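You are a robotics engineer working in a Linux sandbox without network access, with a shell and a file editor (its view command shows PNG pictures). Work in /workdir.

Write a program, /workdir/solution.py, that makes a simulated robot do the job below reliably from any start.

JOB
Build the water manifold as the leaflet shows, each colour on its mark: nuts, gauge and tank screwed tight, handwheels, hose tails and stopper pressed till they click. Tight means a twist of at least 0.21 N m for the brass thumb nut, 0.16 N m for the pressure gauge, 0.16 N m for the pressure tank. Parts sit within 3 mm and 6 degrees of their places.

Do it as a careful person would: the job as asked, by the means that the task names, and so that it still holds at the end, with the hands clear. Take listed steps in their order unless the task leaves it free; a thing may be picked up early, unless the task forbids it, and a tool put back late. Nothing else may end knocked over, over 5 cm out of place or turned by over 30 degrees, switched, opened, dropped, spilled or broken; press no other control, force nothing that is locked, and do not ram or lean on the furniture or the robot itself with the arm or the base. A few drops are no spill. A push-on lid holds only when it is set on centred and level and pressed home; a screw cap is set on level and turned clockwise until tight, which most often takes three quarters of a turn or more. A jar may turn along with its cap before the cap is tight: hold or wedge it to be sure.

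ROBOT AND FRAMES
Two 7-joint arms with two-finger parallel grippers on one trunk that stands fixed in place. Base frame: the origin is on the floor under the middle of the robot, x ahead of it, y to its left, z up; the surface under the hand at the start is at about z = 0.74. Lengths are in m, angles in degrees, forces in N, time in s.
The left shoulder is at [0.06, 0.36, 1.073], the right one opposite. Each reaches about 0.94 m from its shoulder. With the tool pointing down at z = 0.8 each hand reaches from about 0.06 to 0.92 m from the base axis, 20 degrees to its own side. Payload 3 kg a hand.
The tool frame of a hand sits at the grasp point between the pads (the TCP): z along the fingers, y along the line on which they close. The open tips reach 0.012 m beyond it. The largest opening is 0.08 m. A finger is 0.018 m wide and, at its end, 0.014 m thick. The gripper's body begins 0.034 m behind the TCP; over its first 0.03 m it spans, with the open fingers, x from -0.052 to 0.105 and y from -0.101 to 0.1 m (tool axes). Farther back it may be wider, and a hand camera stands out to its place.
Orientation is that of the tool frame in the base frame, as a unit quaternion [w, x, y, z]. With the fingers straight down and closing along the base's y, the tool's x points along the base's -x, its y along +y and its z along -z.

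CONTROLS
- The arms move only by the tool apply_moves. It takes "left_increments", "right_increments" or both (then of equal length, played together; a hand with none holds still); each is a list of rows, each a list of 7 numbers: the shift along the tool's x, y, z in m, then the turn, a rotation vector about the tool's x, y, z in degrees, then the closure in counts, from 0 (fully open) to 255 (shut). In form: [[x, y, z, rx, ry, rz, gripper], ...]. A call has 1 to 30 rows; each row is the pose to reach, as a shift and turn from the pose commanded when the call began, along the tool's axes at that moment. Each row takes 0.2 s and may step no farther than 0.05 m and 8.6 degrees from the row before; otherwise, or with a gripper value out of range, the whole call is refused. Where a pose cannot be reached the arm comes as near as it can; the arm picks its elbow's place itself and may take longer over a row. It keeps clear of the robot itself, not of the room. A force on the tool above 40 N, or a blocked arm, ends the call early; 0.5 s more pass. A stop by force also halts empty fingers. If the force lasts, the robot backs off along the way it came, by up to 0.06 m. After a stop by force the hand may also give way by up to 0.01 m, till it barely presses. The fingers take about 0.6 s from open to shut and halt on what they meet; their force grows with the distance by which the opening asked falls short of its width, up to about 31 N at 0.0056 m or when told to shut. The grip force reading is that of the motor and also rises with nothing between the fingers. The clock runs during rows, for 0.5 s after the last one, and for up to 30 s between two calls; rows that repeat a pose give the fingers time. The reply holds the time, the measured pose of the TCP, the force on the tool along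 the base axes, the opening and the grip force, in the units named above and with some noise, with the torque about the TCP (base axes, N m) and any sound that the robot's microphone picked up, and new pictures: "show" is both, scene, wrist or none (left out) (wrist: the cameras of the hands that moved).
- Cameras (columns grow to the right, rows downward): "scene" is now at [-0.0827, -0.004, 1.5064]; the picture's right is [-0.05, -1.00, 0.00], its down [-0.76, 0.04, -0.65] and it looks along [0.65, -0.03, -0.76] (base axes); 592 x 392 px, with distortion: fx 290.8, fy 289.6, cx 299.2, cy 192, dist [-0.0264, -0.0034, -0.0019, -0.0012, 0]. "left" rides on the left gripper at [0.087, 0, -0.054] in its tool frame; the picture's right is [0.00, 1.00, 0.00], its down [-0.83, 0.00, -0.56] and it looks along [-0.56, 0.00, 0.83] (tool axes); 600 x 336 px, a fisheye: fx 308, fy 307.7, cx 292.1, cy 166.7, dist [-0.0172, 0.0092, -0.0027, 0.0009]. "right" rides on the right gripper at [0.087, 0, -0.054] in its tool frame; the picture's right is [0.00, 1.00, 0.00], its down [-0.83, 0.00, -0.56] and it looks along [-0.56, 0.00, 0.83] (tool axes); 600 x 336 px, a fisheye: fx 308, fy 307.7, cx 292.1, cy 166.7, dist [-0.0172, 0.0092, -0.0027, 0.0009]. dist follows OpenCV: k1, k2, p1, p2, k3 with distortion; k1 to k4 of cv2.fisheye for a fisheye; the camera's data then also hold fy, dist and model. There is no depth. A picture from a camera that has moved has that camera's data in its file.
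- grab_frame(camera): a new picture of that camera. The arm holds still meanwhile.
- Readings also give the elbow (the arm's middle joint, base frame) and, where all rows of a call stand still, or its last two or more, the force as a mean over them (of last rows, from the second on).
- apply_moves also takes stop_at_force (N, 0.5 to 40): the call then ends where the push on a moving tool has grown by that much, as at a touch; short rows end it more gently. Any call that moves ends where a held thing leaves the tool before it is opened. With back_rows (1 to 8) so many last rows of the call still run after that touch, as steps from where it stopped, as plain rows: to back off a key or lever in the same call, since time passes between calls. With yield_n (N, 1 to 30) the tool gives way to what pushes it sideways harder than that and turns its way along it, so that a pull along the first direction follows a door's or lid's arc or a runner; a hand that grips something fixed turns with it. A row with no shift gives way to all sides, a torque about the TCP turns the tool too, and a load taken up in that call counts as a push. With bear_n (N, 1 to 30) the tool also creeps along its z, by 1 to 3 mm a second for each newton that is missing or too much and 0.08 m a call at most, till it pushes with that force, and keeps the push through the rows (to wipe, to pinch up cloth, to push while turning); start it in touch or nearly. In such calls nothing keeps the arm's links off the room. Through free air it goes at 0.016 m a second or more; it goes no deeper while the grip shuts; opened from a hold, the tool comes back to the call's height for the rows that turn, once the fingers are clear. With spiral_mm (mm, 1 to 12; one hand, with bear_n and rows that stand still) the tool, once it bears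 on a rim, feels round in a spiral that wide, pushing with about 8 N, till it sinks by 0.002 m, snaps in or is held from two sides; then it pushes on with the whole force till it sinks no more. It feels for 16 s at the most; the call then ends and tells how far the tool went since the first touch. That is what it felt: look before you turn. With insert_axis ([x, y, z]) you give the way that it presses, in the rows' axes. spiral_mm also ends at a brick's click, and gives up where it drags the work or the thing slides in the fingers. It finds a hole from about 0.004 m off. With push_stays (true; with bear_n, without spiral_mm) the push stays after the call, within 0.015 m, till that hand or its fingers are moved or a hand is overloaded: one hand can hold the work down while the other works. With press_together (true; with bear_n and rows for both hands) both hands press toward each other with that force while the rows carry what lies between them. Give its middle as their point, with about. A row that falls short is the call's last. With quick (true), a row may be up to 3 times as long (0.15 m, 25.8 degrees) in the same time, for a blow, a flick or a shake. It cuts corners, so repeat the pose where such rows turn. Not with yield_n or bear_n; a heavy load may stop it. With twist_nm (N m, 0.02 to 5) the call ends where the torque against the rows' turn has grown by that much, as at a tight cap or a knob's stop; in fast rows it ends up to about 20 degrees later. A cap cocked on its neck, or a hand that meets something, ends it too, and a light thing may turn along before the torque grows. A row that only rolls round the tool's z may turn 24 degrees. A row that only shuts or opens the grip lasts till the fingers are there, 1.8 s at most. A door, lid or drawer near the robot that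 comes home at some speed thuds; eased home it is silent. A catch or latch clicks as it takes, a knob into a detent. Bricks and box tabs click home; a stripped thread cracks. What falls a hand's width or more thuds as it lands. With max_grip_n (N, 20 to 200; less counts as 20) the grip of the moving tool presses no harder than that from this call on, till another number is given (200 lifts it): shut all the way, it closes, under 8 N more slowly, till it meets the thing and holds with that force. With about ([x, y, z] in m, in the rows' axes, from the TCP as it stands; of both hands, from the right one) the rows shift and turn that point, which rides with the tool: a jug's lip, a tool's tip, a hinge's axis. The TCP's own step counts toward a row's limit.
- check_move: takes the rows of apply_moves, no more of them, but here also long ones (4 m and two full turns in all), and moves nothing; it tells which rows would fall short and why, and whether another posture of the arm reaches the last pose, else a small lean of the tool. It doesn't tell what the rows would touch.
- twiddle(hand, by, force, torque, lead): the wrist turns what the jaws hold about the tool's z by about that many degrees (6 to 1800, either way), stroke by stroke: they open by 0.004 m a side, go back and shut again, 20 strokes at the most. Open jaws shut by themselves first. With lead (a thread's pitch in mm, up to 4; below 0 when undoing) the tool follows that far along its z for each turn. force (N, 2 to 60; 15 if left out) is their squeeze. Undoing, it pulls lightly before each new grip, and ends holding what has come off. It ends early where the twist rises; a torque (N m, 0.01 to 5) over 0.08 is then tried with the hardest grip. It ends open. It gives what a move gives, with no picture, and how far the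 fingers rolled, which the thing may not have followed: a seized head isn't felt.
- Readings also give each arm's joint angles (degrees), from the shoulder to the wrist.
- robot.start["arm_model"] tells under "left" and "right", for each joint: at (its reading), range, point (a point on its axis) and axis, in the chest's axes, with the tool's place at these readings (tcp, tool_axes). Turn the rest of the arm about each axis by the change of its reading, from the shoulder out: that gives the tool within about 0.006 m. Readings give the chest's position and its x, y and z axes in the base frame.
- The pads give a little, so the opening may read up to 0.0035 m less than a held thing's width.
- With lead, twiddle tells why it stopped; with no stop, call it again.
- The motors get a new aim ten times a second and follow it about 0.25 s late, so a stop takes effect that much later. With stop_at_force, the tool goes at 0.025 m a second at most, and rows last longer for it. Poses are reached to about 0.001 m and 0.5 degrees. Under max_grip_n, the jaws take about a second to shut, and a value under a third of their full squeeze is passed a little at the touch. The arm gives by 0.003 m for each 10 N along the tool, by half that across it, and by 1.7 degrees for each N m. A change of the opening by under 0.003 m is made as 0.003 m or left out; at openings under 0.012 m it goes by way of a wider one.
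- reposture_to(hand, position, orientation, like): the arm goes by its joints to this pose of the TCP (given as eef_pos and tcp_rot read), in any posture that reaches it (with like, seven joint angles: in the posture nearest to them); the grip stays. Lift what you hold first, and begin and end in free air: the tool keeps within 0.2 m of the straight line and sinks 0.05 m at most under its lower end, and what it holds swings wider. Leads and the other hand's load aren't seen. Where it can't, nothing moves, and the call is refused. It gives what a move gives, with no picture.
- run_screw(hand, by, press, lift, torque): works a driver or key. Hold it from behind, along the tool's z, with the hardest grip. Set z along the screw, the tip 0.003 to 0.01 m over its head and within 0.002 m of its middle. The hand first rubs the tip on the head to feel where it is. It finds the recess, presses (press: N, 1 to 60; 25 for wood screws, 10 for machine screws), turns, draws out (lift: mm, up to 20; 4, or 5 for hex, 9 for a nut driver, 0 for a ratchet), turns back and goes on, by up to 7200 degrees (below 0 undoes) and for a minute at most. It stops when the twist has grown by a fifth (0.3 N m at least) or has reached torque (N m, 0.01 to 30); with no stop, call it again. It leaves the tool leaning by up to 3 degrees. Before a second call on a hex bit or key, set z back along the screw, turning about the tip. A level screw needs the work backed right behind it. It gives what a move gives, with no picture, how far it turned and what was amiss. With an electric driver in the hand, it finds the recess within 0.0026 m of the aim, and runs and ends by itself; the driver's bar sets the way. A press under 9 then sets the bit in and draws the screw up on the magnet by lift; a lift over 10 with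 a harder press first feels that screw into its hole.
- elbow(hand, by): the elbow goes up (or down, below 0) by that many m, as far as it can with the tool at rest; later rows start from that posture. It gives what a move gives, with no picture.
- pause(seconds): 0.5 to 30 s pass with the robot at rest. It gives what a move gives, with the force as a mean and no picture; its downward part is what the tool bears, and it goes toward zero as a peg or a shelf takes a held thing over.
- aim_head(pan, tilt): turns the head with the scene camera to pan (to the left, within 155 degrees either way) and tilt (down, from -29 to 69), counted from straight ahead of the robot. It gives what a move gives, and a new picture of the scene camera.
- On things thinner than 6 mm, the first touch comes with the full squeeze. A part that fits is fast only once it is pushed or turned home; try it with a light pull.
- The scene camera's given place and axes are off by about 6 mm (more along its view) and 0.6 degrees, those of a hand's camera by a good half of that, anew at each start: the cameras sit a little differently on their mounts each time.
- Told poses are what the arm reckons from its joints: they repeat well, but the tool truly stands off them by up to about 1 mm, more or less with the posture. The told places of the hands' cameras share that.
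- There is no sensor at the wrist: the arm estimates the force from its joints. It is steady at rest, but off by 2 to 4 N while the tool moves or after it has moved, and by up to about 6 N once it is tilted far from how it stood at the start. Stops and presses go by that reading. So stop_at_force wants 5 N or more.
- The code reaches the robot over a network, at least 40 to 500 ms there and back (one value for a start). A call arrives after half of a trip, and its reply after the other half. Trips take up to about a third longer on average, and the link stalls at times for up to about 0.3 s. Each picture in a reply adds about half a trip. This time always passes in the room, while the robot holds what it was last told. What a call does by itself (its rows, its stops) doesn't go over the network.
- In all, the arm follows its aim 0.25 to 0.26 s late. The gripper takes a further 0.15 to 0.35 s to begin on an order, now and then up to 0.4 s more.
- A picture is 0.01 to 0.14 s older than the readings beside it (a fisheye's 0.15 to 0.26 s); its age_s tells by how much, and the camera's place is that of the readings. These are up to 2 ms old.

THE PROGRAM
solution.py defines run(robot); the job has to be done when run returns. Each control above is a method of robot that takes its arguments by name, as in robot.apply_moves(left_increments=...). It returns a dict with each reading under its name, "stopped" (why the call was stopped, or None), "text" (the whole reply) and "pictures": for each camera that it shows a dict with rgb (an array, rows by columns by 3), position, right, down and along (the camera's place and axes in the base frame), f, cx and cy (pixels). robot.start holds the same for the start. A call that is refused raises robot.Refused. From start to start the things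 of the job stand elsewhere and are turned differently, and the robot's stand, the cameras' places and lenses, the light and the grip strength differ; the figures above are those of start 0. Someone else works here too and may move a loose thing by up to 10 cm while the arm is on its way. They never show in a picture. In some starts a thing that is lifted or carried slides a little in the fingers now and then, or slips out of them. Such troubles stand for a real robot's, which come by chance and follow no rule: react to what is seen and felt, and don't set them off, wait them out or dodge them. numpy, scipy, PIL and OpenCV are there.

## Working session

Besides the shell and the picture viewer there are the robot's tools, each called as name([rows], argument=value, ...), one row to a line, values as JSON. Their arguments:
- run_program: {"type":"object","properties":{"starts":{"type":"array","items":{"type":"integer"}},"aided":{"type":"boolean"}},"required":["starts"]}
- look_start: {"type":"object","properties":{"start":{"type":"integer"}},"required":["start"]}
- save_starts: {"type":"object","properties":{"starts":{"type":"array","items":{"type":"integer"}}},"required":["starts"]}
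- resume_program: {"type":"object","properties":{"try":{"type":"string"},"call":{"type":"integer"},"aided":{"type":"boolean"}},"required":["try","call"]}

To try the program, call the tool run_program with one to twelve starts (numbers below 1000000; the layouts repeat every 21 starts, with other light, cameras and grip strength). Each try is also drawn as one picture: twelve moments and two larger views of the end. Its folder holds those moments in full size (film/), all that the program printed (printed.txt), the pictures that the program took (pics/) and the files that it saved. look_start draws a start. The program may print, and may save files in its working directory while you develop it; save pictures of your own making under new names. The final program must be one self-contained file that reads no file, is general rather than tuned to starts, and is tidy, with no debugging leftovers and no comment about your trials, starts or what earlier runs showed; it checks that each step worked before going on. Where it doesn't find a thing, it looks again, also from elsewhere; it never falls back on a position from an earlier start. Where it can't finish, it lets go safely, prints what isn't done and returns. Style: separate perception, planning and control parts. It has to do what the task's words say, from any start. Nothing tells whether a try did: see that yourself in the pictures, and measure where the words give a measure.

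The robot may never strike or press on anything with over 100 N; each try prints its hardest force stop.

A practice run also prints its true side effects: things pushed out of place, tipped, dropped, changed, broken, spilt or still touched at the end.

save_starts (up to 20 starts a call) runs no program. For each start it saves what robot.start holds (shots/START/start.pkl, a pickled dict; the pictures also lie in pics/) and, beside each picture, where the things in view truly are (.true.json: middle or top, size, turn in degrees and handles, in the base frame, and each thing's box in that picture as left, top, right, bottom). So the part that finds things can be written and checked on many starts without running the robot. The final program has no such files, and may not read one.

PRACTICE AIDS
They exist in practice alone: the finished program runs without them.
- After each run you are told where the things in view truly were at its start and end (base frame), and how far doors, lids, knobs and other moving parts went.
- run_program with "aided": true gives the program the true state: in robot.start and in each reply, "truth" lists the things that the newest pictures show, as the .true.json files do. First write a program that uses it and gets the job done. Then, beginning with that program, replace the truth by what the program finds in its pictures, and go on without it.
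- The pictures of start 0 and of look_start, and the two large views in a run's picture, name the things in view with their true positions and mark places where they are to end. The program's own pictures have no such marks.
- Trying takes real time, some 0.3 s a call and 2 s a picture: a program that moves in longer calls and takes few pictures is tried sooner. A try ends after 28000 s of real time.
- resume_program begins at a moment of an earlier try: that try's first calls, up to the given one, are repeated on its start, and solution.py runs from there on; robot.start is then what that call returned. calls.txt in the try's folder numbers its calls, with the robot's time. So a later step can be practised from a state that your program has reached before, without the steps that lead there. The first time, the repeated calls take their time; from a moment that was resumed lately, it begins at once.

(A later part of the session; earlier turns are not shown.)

View /workdir/v/a.png

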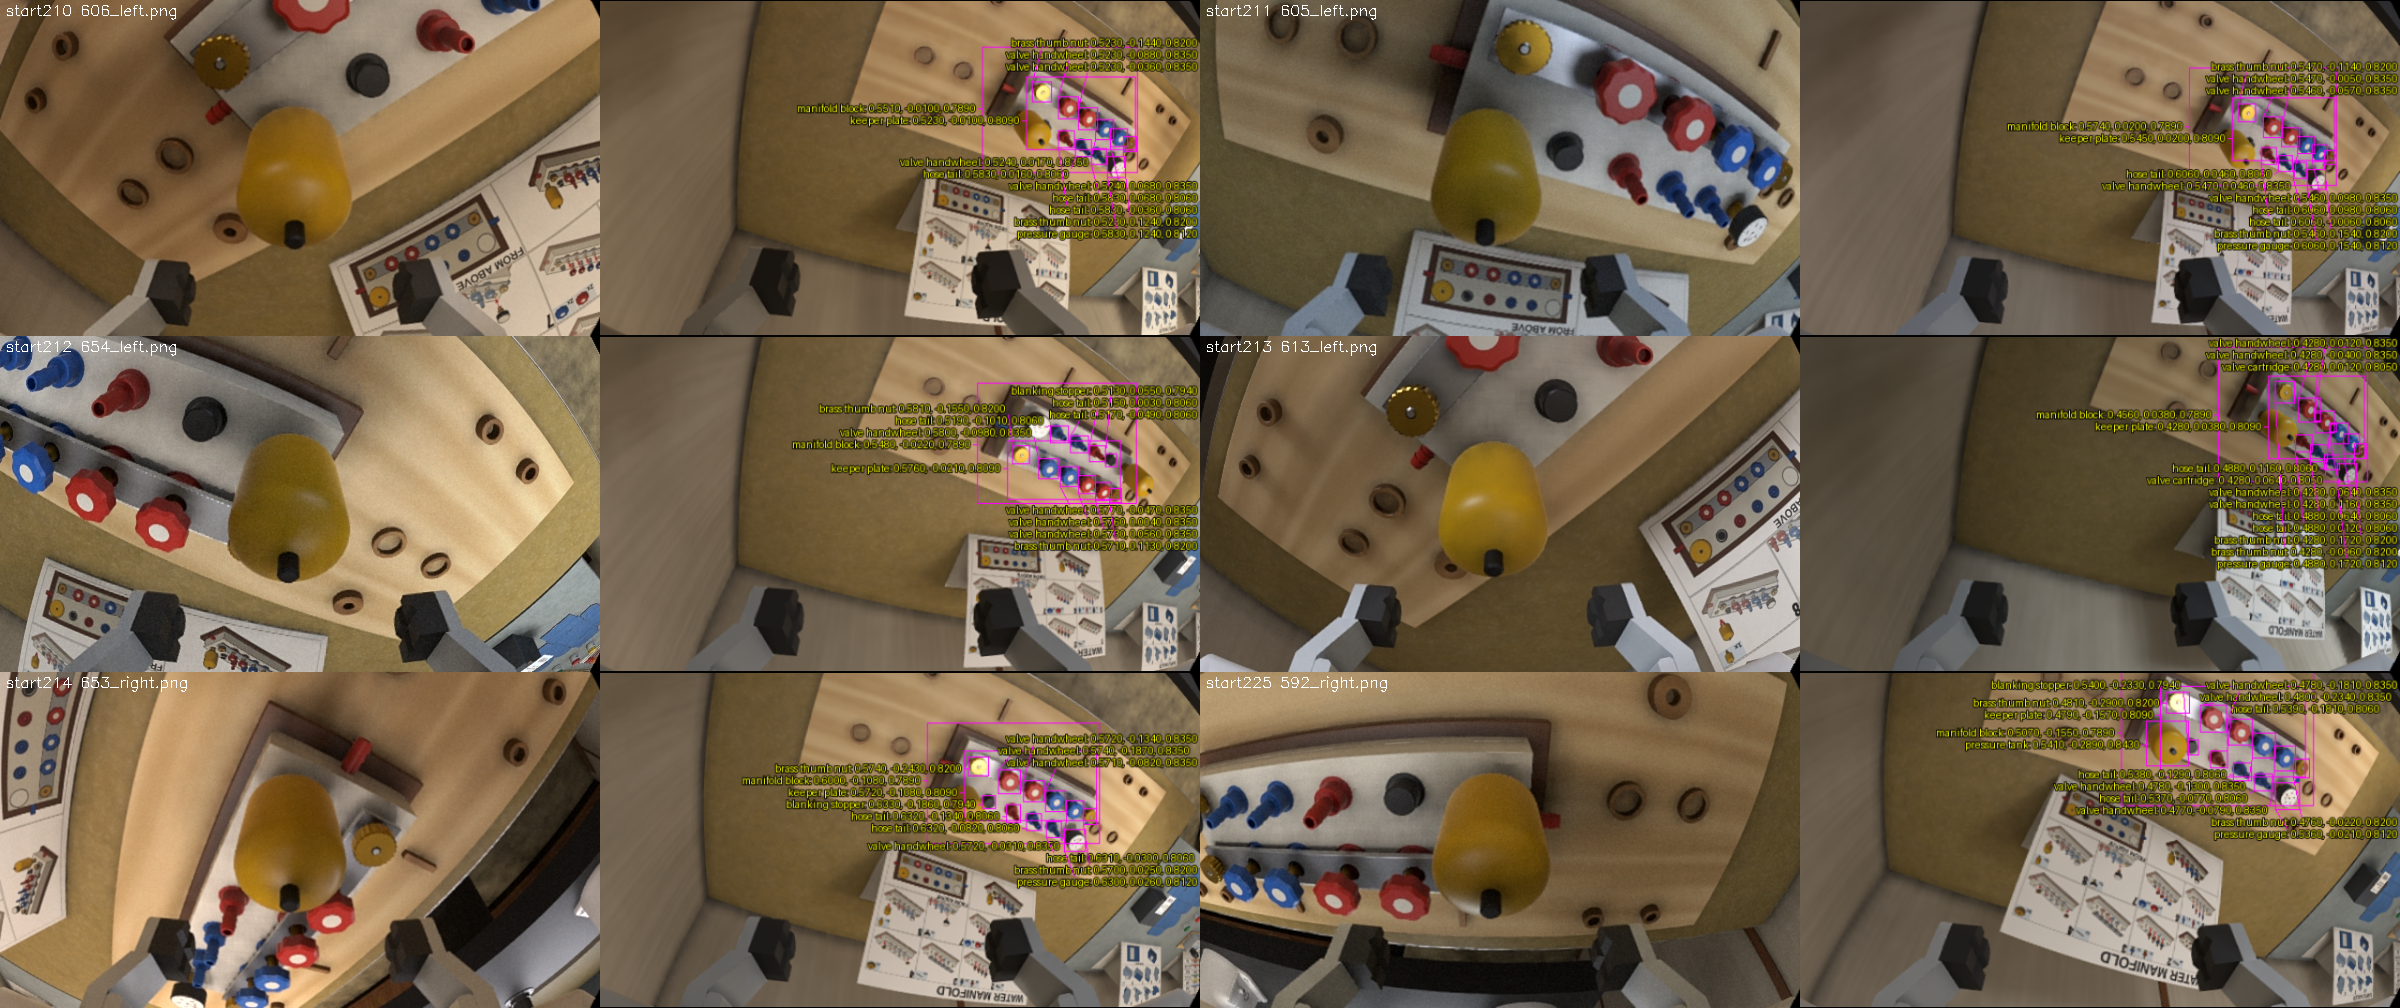

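run_program(starts=[215,216,217,218,226,228])

```text
start 215: the program ran to its end; ended at 1373 s after 597 calls; force stops 0; side effects: none; picture: runs/036_start215/film.png
truly, at the start (base frame, m): manifold block middle [0.515, 0.012, 0.789], turned -90.0 degrees; valve cartridge middle [0.315, -0.167, 0.77], turned -7.0 degrees; valve cartridge middle [0.635, -0.365, 0.779], turned -65.0 degrees; valve cartridge middle [0.649, 0.417, 0.779], turned 75.0 degrees; valve cartridge middle [0.377, 0.214, 0.779], turned -101.0 degrees; keeper plate middle [0.385, 0.012, 0.759], turned -90.0 degrees; valve handwheel middle [0.461, -0.415, 0.753], turned 71.0 degrees; hose tail middle [0.348, -0.331, 0.759], turned -5.0 degrees; valve handwheel middle [0.311, -0.262, 0.748], turned 87.0 degrees; hose tail middle [0.314, -0.385, 0.751], turned 129.0 degrees; valve handwheel middle [0.396, 0.404, 0.756], turned 123.0 degrees; hose tail middle [0.32, 0.085, 0.751], turned 116.0 degrees; valve handwheel middle [0.543, 0.422, 0.756], turned -1.0 degrees; blanking stopper middle [0.538, 0.294, 0.758], turned -137.0 degrees; brass thumb nut middle [0.553, 0.362, 0.757], turned 111.0 degrees; brass thumb nut middle [0.418, -0.347, 0.757], turned -3.0 degrees
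truly, at the end (base frame, m): manifold block middle [0.515, 0.01, 0.789], turned -90.0 degrees; valve cartridge middle [0.488, 0.036, 0.805], turned -18.0 degrees; keeper plate middle [0.488, 0.01, 0.809], turned -90.0 degrees; valve handwheel middle [0.488, 0.036, 0.835], turned -143.0 degrees; hose tail middle [0.548, 0.088, 0.806], turned 165.0 degrees; valve handwheel middle [0.488, 0.088, 0.835], turned 108.0 degrees; hose tail middle [0.548, 0.036, 0.806], turned -41.0 degrees; valve handwheel middle [0.487, -0.068, 0.835], turned 96.0 degrees; hose tail middle [0.547, -0.016, 0.806], turned -5.0 degrees; valve handwheel middle [0.488, -0.016, 0.835], turned -53.0 degrees; blanking stopper middle [0.547, -0.068, 0.794], turned 120.0 degrees; brass thumb nut middle [0.488, 0.144, 0.82], turned 89.0 degrees; brass thumb nut middle [0.487, -0.124, 0.82], turned 89.0 degrees; pressure gauge middle [0.548, 0.144, 0.812], turned 137.0 degrees; pressure tank middle [0.547, -0.124, 0.843], turned -159.0 degrees
The blue cartridge at -78 mm along the block is on its seat.
The blue cartridge at -26 mm along the block is on its seat.
The red cartridge at +26 mm along the block is on its seat.
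The red cartridge at +78 mm along the block is on its seat.
The keeper plate at +0 mm along the block is on its seat.
The thumb nut at -134 mm along the block is tight.
The thumb nut at +134 mm along the block is tight.
The blue hose tail at -78 mm along the block is clicked home.
The blue hose tail at -26 mm along the block is clicked home.
Setback: the red hose tail slipped out of the hand.
The red hose tail at +26 mm along the block is clicked home.
Setback: the blanking stopper does not show in its place.
The blanking stopper at +78 mm along the block is clicked home.
The blue handwheel at -78 mm along the block is clicked home.
The blue handwheel at -26 mm along the block is clicked home.
The red handwheel at +26 mm along the block is clicked home.
The red handwheel at +78 mm along the block is clicked home.
The pressure gauge at -134 mm along the block is tight.
The pressure tank at +134 mm along the block is tight.
The manifold is built.

start 216: the program ran to its end; ended at 1373 s after 560 calls; force stops 0; side effects: none; picture: runs/036_start216/film.png
truly, at the start (base frame, m): manifold block middle [0.624, -0.086, 0.789], turned 83.0 degrees; valve cartridge middle [0.733, -0.466, 0.779], turned -117.0 degrees; valve cartridge middle [0.412, -0.513, 0.77], turned -180.0 degrees; valve cartridge middle [0.613, 0.36, 0.756], turned -121.0 degrees; valve cartridge middle [0.442, 0.251, 0.779], turned -164.0 degrees; keeper plate middle [0.475, -0.11, 0.759], turned -90.0 degrees; valve handwheel middle [0.467, -0.467, 0.756], turned -26.0 degrees; hose tail middle [0.584, -0.504, 0.759], turned 89.0 degrees; valve handwheel middle [0.514, -0.323, 0.756], turned -112.0 degrees; hose tail middle [0.439, -0.289, 0.76], turned 35.0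 degrees; valve handwheel middle [0.522, 0.187, 0.756], turned -113.0 degrees; hose tail middle [0.612, 0.142, 0.78], turned 16.0 degrees; valve handwheel middle [0.529, 0.27, 0.756], turned 132.0 degrees; blanking stopper middle [0.648, 0.233, 0.758], turned 146.0 degrees; brass thumb nut middle [0.726, 0.213, 0.757], turned 26.0 degrees; brass thumb nut middle [0.732, -0.538, 0.752], turned 69.0 degrees
truly, at the end (base frame, m): manifold block middle [0.619, -0.084, 0.789], turned 83.0 degrees; valve cartridge middle [0.638, -0.164, 0.805], turned -108.0 degrees; valve cartridge middle [0.645, -0.113, 0.805], turned -127.0 degrees; valve cartridge middle [0.657, -0.009, 0.805], turned 150.0 degrees; valve cartridge middle [0.651, -0.061, 0.805], turned 177.0 degrees; keeper plate middle [0.648, -0.087, 0.809], turned -98.0 degrees; valve handwheel middle [0.645, -0.113, 0.835], turned -18.0 degrees; hose tail middle [0.584, -0.105, 0.806], turned -178.0 degrees; valve handwheel middle [0.638, -0.164, 0.835], turned -105.0 degrees; hose tail middle [0.578, -0.157, 0.806], turned -134.0 degrees; valve handwheel middle [0.651, -0.061, 0.835], turned -124.0 degrees; hose tail middle [0.591, -0.054, 0.806], turned -12.0 degrees; valve handwheel middle [0.657, -0.009, 0.835], turned 118.0 degrees; blanking stopper middle [0.598, -0.002, 0.794], turned 123.0 degrees; brass thumb nut middle [0.63, -0.22, 0.82], turned -133.0 degrees; brass thumb nut middle [0.664, 0.046, 0.82], turned 80.0 degrees
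The blue cartridge at -78 mm along the block is on its seat.
The blue cartridge at -26 mm along the block is on its seat.
The red cartridge at +26 mm along the block is on its seat.
The red cartridge at +78 mm along the block is on its seat.
The keeper plate at +0 mm along the block is on its seat.
The thumb nut at -134 mm along the block is tight.
The thumb nut at +134 mm along the block is tight.
The blue hose tail at -78 mm along the block is clicked home.
The blue hose tail at -26 mm along the block is clicked home.
The red hose tail at +26 mm along the block is clicked home.
The blanking stopper at +78 mm along the block is clicked home.
The blue handwheel at -78 mm along the block is clicked home.
The blue handwheel at -26 mm along the block is clicked home.
The red handwheel at +26 mm along the block is clicked home.
The red handwheel at +78 mm along the block is clicked home.
The pressure gauge at -134 mm along the block is tight.
The pressure tank at +134 mm along the block is tight.
The manifold is built.

start 217: the program ran to its end; ended at 1379 s after 562 calls; force stops 0; side effects: none; picture: runs/036_start217/film.png
truly, at the start (base frame, m): manifold block middle [0.605, -0.06, 0.789], turned -90.0 degrees; valve cartridge middle [0.508, -0.519, 0.756], turned -40.0 degrees; valve cartridge middle [0.769, -0.415, 0.77], turned -76.0 degrees; valve cartridge middle [0.427, 0.35, 0.779], turned -131.0 degrees; valve cartridge middle [0.591, 0.243, 0.779], turned 118.0 degrees; keeper plate middle [0.475, -0.06, 0.759], turned -90.0 degrees; valve handwheel middle [0.658, -0.437, 0.756], turned -74.0 degrees; hose tail middle [0.475, -0.411, 0.759], turned -99.0 degrees; valve handwheel middle [0.419, -0.335, 0.754], turned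 172.0 degrees; hose tail middle [0.434, -0.434, 0.759], turned -108.0 degrees; valve handwheel middle [0.418, 0.063, 0.753], turned -50.0 degrees; hose tail middle [0.399, 0.106, 0.75], turned -134.0 degrees; valve handwheel middle [0.511, 0.195, 0.756], turned 14.0 degrees; blanking stopper middle [0.68, 0.344, 0.758], turned 111.0 degrees; brass thumb nut middle [0.581, 0.372, 0.75], turned -149.0 degrees; brass thumb nut middle [0.697, -0.49, 0.75], turned -99.0 degrees
truly, at the end (base frame, m): manifold block middle [0.606, -0.059, 0.789], turned -90.0 degrees; valve cartridge middle [0.579, -0.033, 0.805], turned 73.0 degrees; valve cartridge middle [0.579, 0.019, 0.805], turned -30.0 degrees; valve cartridge middle [0.579, -0.137, 0.805], turned -173.0 degrees; valve cartridge middle [0.578, -0.085, 0.805], turned 83.0 degrees; keeper plate middle [0.579, -0.06, 0.809], turned -90.0 degrees; valve handwheel middle [0.579, 0.019, 0.835], turned -1.0 degrees; hose tail middle [0.638, 0.019, 0.806], turned -163.0 degrees; valve handwheel middle [0.579, -0.033, 0.835], turned 12.0 degrees; hose tail middle [0.638, -0.033, 0.806], turned -140.0 degrees; valve handwheel middle [0.579, -0.137, 0.835], turned 64.0 degrees; hose tail middle [0.638, -0.085, 0.806], turned 41.0 degrees; valve handwheel middle [0.578, -0.085, 0.835], turned 0.0 degrees; blanking stopper middle [0.638, -0.137, 0.794], turned 136.0 degrees; brass thumb nut middle [0.578, 0.075, 0.82], turned 112.0 degrees; brass thumb nut middle [0.578, -0.193, 0.82], turned -14.0 degrees
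The blue cartridge at -78 mm along the block is on its seat.
Setback: the hand met something.
The blue cartridge at -26 mm along the block is on its seat.
The red cartridge at +26 mm along the block is on its seat.
The red cartridge at +78 mm along the block is on its seat.
The keeper plate at +0 mm along the block is on its seat.
The thumb nut at -134 mm along the block is tight.
The thumb nut at +134 mm along the block is tight.
The blue hose tail at -78 mm along the block is clicked home.
The blue hose tail at -26 mm along the block is clicked home.
The red hose tail at +26 mm along the block is clicked home.
The blanking stopper at +78 mm along the block is clicked home.
The blue handwheel at -78 mm along the block is clicked home.
The blue handwheel at -26 mm along the block is clicked home.
The red handwheel at +26 mm along the block is clicked home.
The red handwheel at +78 mm along the block is clicked home.
The pressure gauge at -134 mm along the block is tight.
The pressure tank at +134 mm along the block is tight.
The manifold is built.

start 218: the program ran to its end; ended at 1390 s after 615 calls; force stops 0; side effects: none; picture: runs/036_start218/film.png
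truly, at the start (base frame, m): manifold block middle [0.455, -0.01, 0.789], turned -90.0 degrees; valve cartridge middle [0.357, -0.372, 0.779], turned -179.0 degrees; valve cartridge middle [0.297, -0.319, 0.779], turned -128.0 degrees; valve cartridge middle [0.564, 0.369, 0.779], turned -73.0 degrees; valve cartridge middle [0.603, 0.316, 0.779], turned -46.0 degrees; keeper plate middle [0.325, -0.01, 0.759], turned -90.0 degrees; valve handwheel middle [0.395, -0.231, 0.756], turned 5.0 degrees; hose tail middle [0.376, -0.426, 0.759], turned -75.0 degrees; valve handwheel middle [0.61, -0.433, 0.753], turned -5.0 degrees; hose tail middle [0.458, -0.45, 0.75], turned -91.0 degrees; valve handwheel middle [0.419, 0.298, 0.756], turned 133.0 degrees; hose tail middle [0.337, 0.254, 0.759], turned 176.0 degrees; valve handwheel middle [0.351, 0.419, 0.753], turned 23.0 degrees; blanking stopper middle [0.305, 0.352, 0.758], turned 179.0 degrees; brass thumb nut middle [0.432, 0.376, 0.757], turned -1.0 degrees; brass thumb nut middle [0.533, -0.398, 0.757], turned 43.0 degrees
truly, at the end (base frame, m): manifold block middle [0.456, -0.014, 0.789], turned -90.0 degrees; valve cartridge middle [0.428, 0.013, 0.805], turned 174.0 degrees; valve cartridge middle [0.428, -0.039, 0.805], turned -73.0 degrees; keeper plate middle [0.428, -0.014, 0.809], turned -90.0 degrees; valve handwheel middle [0.427, 0.064, 0.835], turned 39.0 degrees; hose tail middle [0.488, 0.064, 0.806], turned 167.0 degrees; valve handwheel middle [0.428, 0.013, 0.835], turned 83.0 degrees; hose tail middle [0.488, 0.012, 0.806], turned -41.0 degrees; valve handwheel middle [0.428, -0.039, 0.835], turned 88.0 degrees; hose tail middle [0.488, -0.04, 0.806], turned 161.0 degrees; valve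 handwheel middle [0.428, -0.091, 0.835], turned 171.0 degrees; blanking stopper middle [0.488, -0.092, 0.794], turned 126.0 degrees; brass thumb nut middle [0.428, 0.12, 0.82], turned -115.0 degrees; brass thumb nut middle [0.428, -0.148, 0.82], turned 69.0 degrees; pressure gauge middle [0.488, 0.12, 0.812], turned 78.0 degrees; pressure tank middle [0.488, -0.148, 0.843], turned -159.0 degrees
The blue cartridge at -78 mm along the block is on its seat.
The blue cartridge at -26 mm along the block is on its seat.
The red cartridge at +26 mm along the block is on its seat.
The red cartridge at +78 mm along the block is on its seat.
The keeper plate at +0 mm along the block is on its seat.
The thumb nut at -134 mm along the block is tight.
The thumb nut at +134 mm along the block is tight.
The blue hose tail at -78 mm along the block is clicked home.
The blue hose tail at -26 mm along the block is clicked home.
The red hose tail at +26 mm along the block is clicked home.
The blanking stopper at +78 mm along the block is clicked home.
The blue handwheel at -78 mm along the block is clicked home.
The blue handwheel at -26 mm along the block is clicked home.
The red handwheel at +26 mm along the block is clicked home.
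Setback: the red handwheel is not where it seemed to be in the hand.
The red handwheel at +78 mm along the block is clicked home.
The pressure gauge at -134 mm along the block is tight.
The pressure tank at +134 mm along the block is tight.
The manifold is built.

start 226: the program ran to its end; ended at 1098 s after 510 calls; force stops 0; side effects: none; picture: runs/036_start226/film.png
truly, at the start (base frame, m): manifold block middle [0.442, -0.024, 0.789], turned -90.0 degrees; valve cartridge middle [0.577, -0.495, 0.756], turned -88.0 degrees; valve cartridge middle [0.29, -0.219, 0.779], turned -32.0 degrees; valve cartridge middle [0.651, 0.316, 0.755], turned 85.0 degrees; valve cartridge middle [0.55, 0.373, 0.779], turned -16.0 degrees; keeper plate middle [0.312, -0.024, 0.759], turned -90.0 degrees; valve handwheel middle [0.502, -0.451, 0.753], turned 141.0 degrees; hose tail middle [0.483, -0.291, 0.759], turned -15.0 degrees; valve handwheel middle [0.461, -0.242, 0.756], turned -21.0 degrees; hose tail middle [0.464, -0.392, 0.759], turned -91.0 degrees; valve handwheel middle [0.328, 0.183, 0.756], turned 167.0 degrees; hose tail middle [0.272, 0.165, 0.76], turned -141.0 degrees; valve handwheel middle [0.336, 0.278, 0.756], turned -164.0 degrees; blanking stopper middle [0.277, 0.362, 0.758], turned -90.0 degrees; brass thumb nut middle [0.478, 0.352, 0.757], turned 100.0 degrees; brass thumb nut middle [0.311, -0.412, 0.757], turned -158.0 degrees
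truly, at the end (base frame, m): manifold block middle [0.441, -0.024, 0.789], turned -90.0 degrees; valve cartridge middle [0.414, 0.002, 0.805], turned 32.0 degrees; valve cartridge middle [0.414, 0.054, 0.805], turned 10.0 degrees; valve cartridge middle [0.412, -0.101, 0.805], turned 38.0 degrees; valve cartridge middle [0.414, -0.05, 0.805], turned -72.0 degrees; keeper plate middle [0.413, -0.023, 0.809], turned -91.0 degrees; valve handwheel middle [0.502, -0.452, 0.753], turned 140.0 degrees; hose tail middle [0.474, 0.054, 0.806], turned -154.0 degrees; valve handwheel middle [0.461, -0.243, 0.756], turned -21.0 degrees; hose tail middle [0.473, 0.002, 0.806], turned -150.0 degrees; valve handwheel middle [0.329, 0.183, 0.756], turned 167.0 degrees; hose tail middle [0.473, -0.05, 0.806], turned 153.0 degrees; valve handwheel middle [0.337, 0.278, 0.756], turned -164.0 degrees; blanking stopper middle [0.295, 0.035, 0.758], turned 105.0 degrees; brass thumb nut middle [0.414, 0.11, 0.82], turned 93.0 degrees; brass thumb nut middle [0.413, -0.158, 0.82], turned 178.0 degrees
The blue cartridge at -78 mm along the block is on its seat.
Setback: the blue cartridge does not show where it was.
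The blue cartridge at -26 mm along the block is on its seat.
The red cartridge at +26 mm along the block is on its seat.
The red cartridge at +78 mm along the block is on its seat.
The keeper plate at +0 mm along the block is on its seat.
The thumb nut at -134 mm along the block is tight.
The thumb nut at +134 mm along the block is tight.
The blue hose tail at -78 mm along the block is clicked home.
The blue hose tail at -26 mm along the block is clicked home.
The red hose tail at +26 mm along the block is clicked home.
Stopped: the blanking stopper at +78 mm along the block did not go home.
Not done: blanking stopper at +78 mm along the block; blue handwheel at -78 mm along the block; blue handwheel at -26 mm along the block; red handwheel at +26 mm along the block; red handwheel at +78 mm along the block; pressure gauge at -134 mm along the block; pressure tank at +134 mm along the block.

start 228: the program ran to its end; ended at 1373 s after 579 calls; force stops 0; side effects: none; picture: runs/036_start228/film.png
truly, at the start (base frame, m): manifold block middle [0.455, -0.11, 0.789], turned -90.0 degrees; valve cartridge middle [0.491, -0.382, 0.779], turned -95.0 degrees; valve cartridge middle [0.284, -0.444, 0.779], turned -60.0 degrees; valve cartridge middle [0.329, 0.11, 0.779], turned 71.0 degrees; valve cartridge middle [0.396, 0.133, 0.779], turned 140.0 degrees; keeper plate middle [0.325, -0.11, 0.759], turned -90.0 degrees; hose tail middle [0.382, -0.375, 0.76], turned 1.0 degrees; valve handwheel middle [0.268, -0.184, 0.753], turned -133.0 degrees; hose tail middle [0.411, -0.544, 0.752], turned -137.0 degrees; valve handwheel middle [0.611, 0.216, 0.754], turned -75.0 degrees; hose tail middle [0.3, 0.264, 0.76], turned 3.0 degrees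; valve handwheel middle [0.437, 0.28, 0.756], turned 147.0 degrees; blanking stopper middle [0.566, 0.305, 0.758], turned 134.0 degrees; brass thumb nut middle [0.382, 0.195, 0.757], turned -130.0 degrees; pressure gauge middle [0.623, -0.007, 0.765], turned 98.0 degrees; pressure tank middle [0.572, -0.32, 0.773], turned -104.0 degrees
truly, at the end (base frame, m): manifold block middle [0.449, -0.103, 0.789], turned -90.0 degrees; keeper plate middle [0.422, -0.102, 0.809], turned -90.0 degrees; valve handwheel middle [0.421, -0.026, 0.835], turned -83.0 degrees; hose tail middle [0.481, -0.025, 0.806], turned 146.0 degrees; valve handwheel middle [0.421, -0.078, 0.835], turned -34.0 degrees; hose tail middle [0.481, -0.077, 0.806], turned -172.0 degrees; valve handwheel middle [0.422, -0.181, 0.835], turned -133.0 degrees; hose tail middle [0.481, -0.129, 0.806], turned 138.0 degrees; valve handwheel middle [0.422, -0.13, 0.835], turned 99.0 degrees; blanking stopper middle [0.481, -0.181, 0.794], turned 131.0 degrees; brass thumb nut middle [0.42, 0.03, 0.82], turned -123.0 degrees; brass thumb nut middle [0.422, -0.238, 0.82], turned 83.0 degrees; pressure gauge middle [0.48, 0.031, 0.812], turned 121.0 degrees; pressure tank middle [0.482, -0.237, 0.843], turned -145.0 degrees
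The blue cartridge at -78 mm along the block is on its seat.
The blue cartridge at -26 mm along the block is on its seat.
The red cartridge at +26 mm along the block is on its seat.
The red cartridge at +78 mm along the block is on its seat.
The keeper plate at +0 mm along the block is on its seat.
Setback: the thumb nut slipped out of the hand.
The thumb nut at -134 mm along the block is tight.
The thumb nut at +134 mm along the block is tight.
The blue hose tail at -78 mm along the block is clicked home.
The blue hose tail at -26 mm along the block is clicked home.
The red hose tail at +26 mm along the block is clicked home.
The blanking stopper at +78 mm along the block is clicked home.
The blue handwheel at -78 mm along the block is clicked home.
The blue handwheel at -26 mm along the block is clicked home.
Setback: the red handwheel does not show where it was.
The red handwheel at +26 mm along the block is clicked home.
The red handwheel at +78 mm along the block is clicked home.
The pressure gauge at -134 mm along the block is tight.
The pressure tank at +134 mm along the block is tight.
The manifold is built.
```

```bash
cd /workdir && ls runs/036_start226 && ls runs/036_start226/pics | tail -80 | tr '\n' ' ' && tail -90 runs/036_start226/calls.txt | cut -c1-260
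```

```text
calls.txt
film
film.png
pics
printed.txt
solution.py
290_right.json 290_right.png 293_right.json 293_right.png 300_right.json 300_right.png 302_left.json 302_left.png 312_left.json 312_left.png 321_left.json 321_left.png 330_right.json 330_right.png 342_right.json 342_right.png 344_left.json 344_left.png 352_left.json 352_left.png 359_left.json 359_left.png 366_left.json 366_left.png 378_left.json 378_left.png 380_right.json 380_right.png 389_right.json 389_right.png 395_right.json 395_right.png 404_left.json 404_left.png 414_left.json 414_left.png 419_left.json 419_left.png 427_left.json 427_left.png 432_left.json 432_left.png 440_left.json 440_left.png 445_left.json 445_left.png 455_left.json 455_left.png 460_left.json 460_left.png 468_left.json 468_left.png 473_left.json 473_left.png 482_left.json 482_left.png 487_left.json 487_left.png 495_left.json 495_left.png 500_left.json 500_left.png 508_left.json 508_left.png 513_left.json 513_left.png 520_left.json 520_left.png 525_left.json 525_left.png 533_left.json 533_left.png 539_left.json 539_left.png 546_left.json 546_left.png 551_left.json 551_left.png 559_left.json 559_left.png 421 940.6 s check_move
422 942.1 s apply_moves
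423 945.2 s check_move
424 946.5 s apply_moves
425 949.1 s apply_moves
426 950.4 s apply_moves
427 951.9 s apply_moves
428 953.4 s apply_moves
429 953.8 s check_move
430 955.1 s apply_moves
431 956.4 s apply_moves
432 959.4 s apply_moves
433 961.4 s apply_moves
434 963.9 s check_move
435 965.4 s apply_moves
436 968.7 s check_move
437 969.9 s apply_moves
438 972.4 s apply_moves
439 973.5 s apply_moves
440 975.0 s apply_moves
441 976.5 s apply_moves
442 977.0 s check_move
443 978.3 s apply_moves
444 979.5 s apply_moves
445 982.4 s apply_moves
446 984.4 s apply_moves
447 986.4 s check_move
448 988.0 s apply_moves
449 990.9 s check_move
450 992.4 s apply_moves
451 995.1 s apply_moves
452 996.6 s apply_moves
453 998.0 s apply_moves
454 998.4 s check_move
455 999.7 s apply_moves
456 1000.8 s apply_moves
457 1003.8 s apply_moves
458 1005.8 s apply_moves
459 1008.3 s check_move
460 1009.8 s apply_moves
461 1013.0 s check_move
462 1014.2 s apply_moves
463 1016.7 s apply_moves
464 1018.3 s apply_moves
465 1019.8 s apply_moves
466 1020.2 s check_move
467 1021.5 s apply_moves
468 1022.7 s apply_moves
469 1025.4 s apply_moves
470 1027.5 s apply_moves
471 1029.9 s check_move
472 1031.4 s apply_moves
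473 1033.8 s check_move
474 1035.1 s apply_moves
475 1037.8 s apply_moves
476 1038.9 s apply_moves
477 1040.5 s apply_moves
478 1042.1 s apply_moves
479 1042.6 s check_move
480 1043.8 s apply_moves
481 1045.1 s apply_moves
482 1047.8 s apply_moves
483 1049.7 s apply_moves
484 1052.3 s check_move
485 1053.8 s apply_moves
486 1056.8 s check_move
487 1058.1 s apply_moves
488 1060.8 s apply_moves
489 1062.3 s apply_moves
490 1063.8 s apply_moves
491 1064.2 s check_move
492 1065.5 s apply_moves
493 1066.7 s apply_moves
494 1069.4 s apply_moves
495 1071.5 s apply_moves
496 1073.7 s check_move
497 1075.2 s apply_moves
498 1078.1 s check_move
499 1079.4 s apply_moves
500 1082.1 s apply_moves
501 1083.2 s apply_moves
502 1084.9 s apply_moves
503 1086.5 s apply_moves
504 1086.9 s check_move
505 1088.2 s apply_moves
506 1089.4 s apply_moves
507 1092.3 s apply_moves
508 1094.2 s apply_moves
509 1094.4 s check_move
510 1098.0 s apply_moves
```

```bash
cd /workdir && ls dev/src && wc -l dev/src/* && grep -n "did not go home\|does not show in its place" dev/src/*
```

```text
00_head.py
10_geometry.py
20_shapes.py
30_views.py
40_scene.py
50_planning.py
60_control.py
    18 dev/src/00_head.py
   170 dev/src/10_geometry.py
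   261 dev/src/20_shapes.py
   415 dev/src/30_views.py
   402 dev/src/40_scene.py
   619 dev/src/50_planning.py
   685 dev/src/60_control.py
  2570 total
dev/src/60_control.py:250:        raise Unfinished(f"the {slot} did not go home")
dev/src/60_control.py:617:        raise Setback(self.aim.hand, f"the {slot.kind.name} does not show in its place", spot)
```

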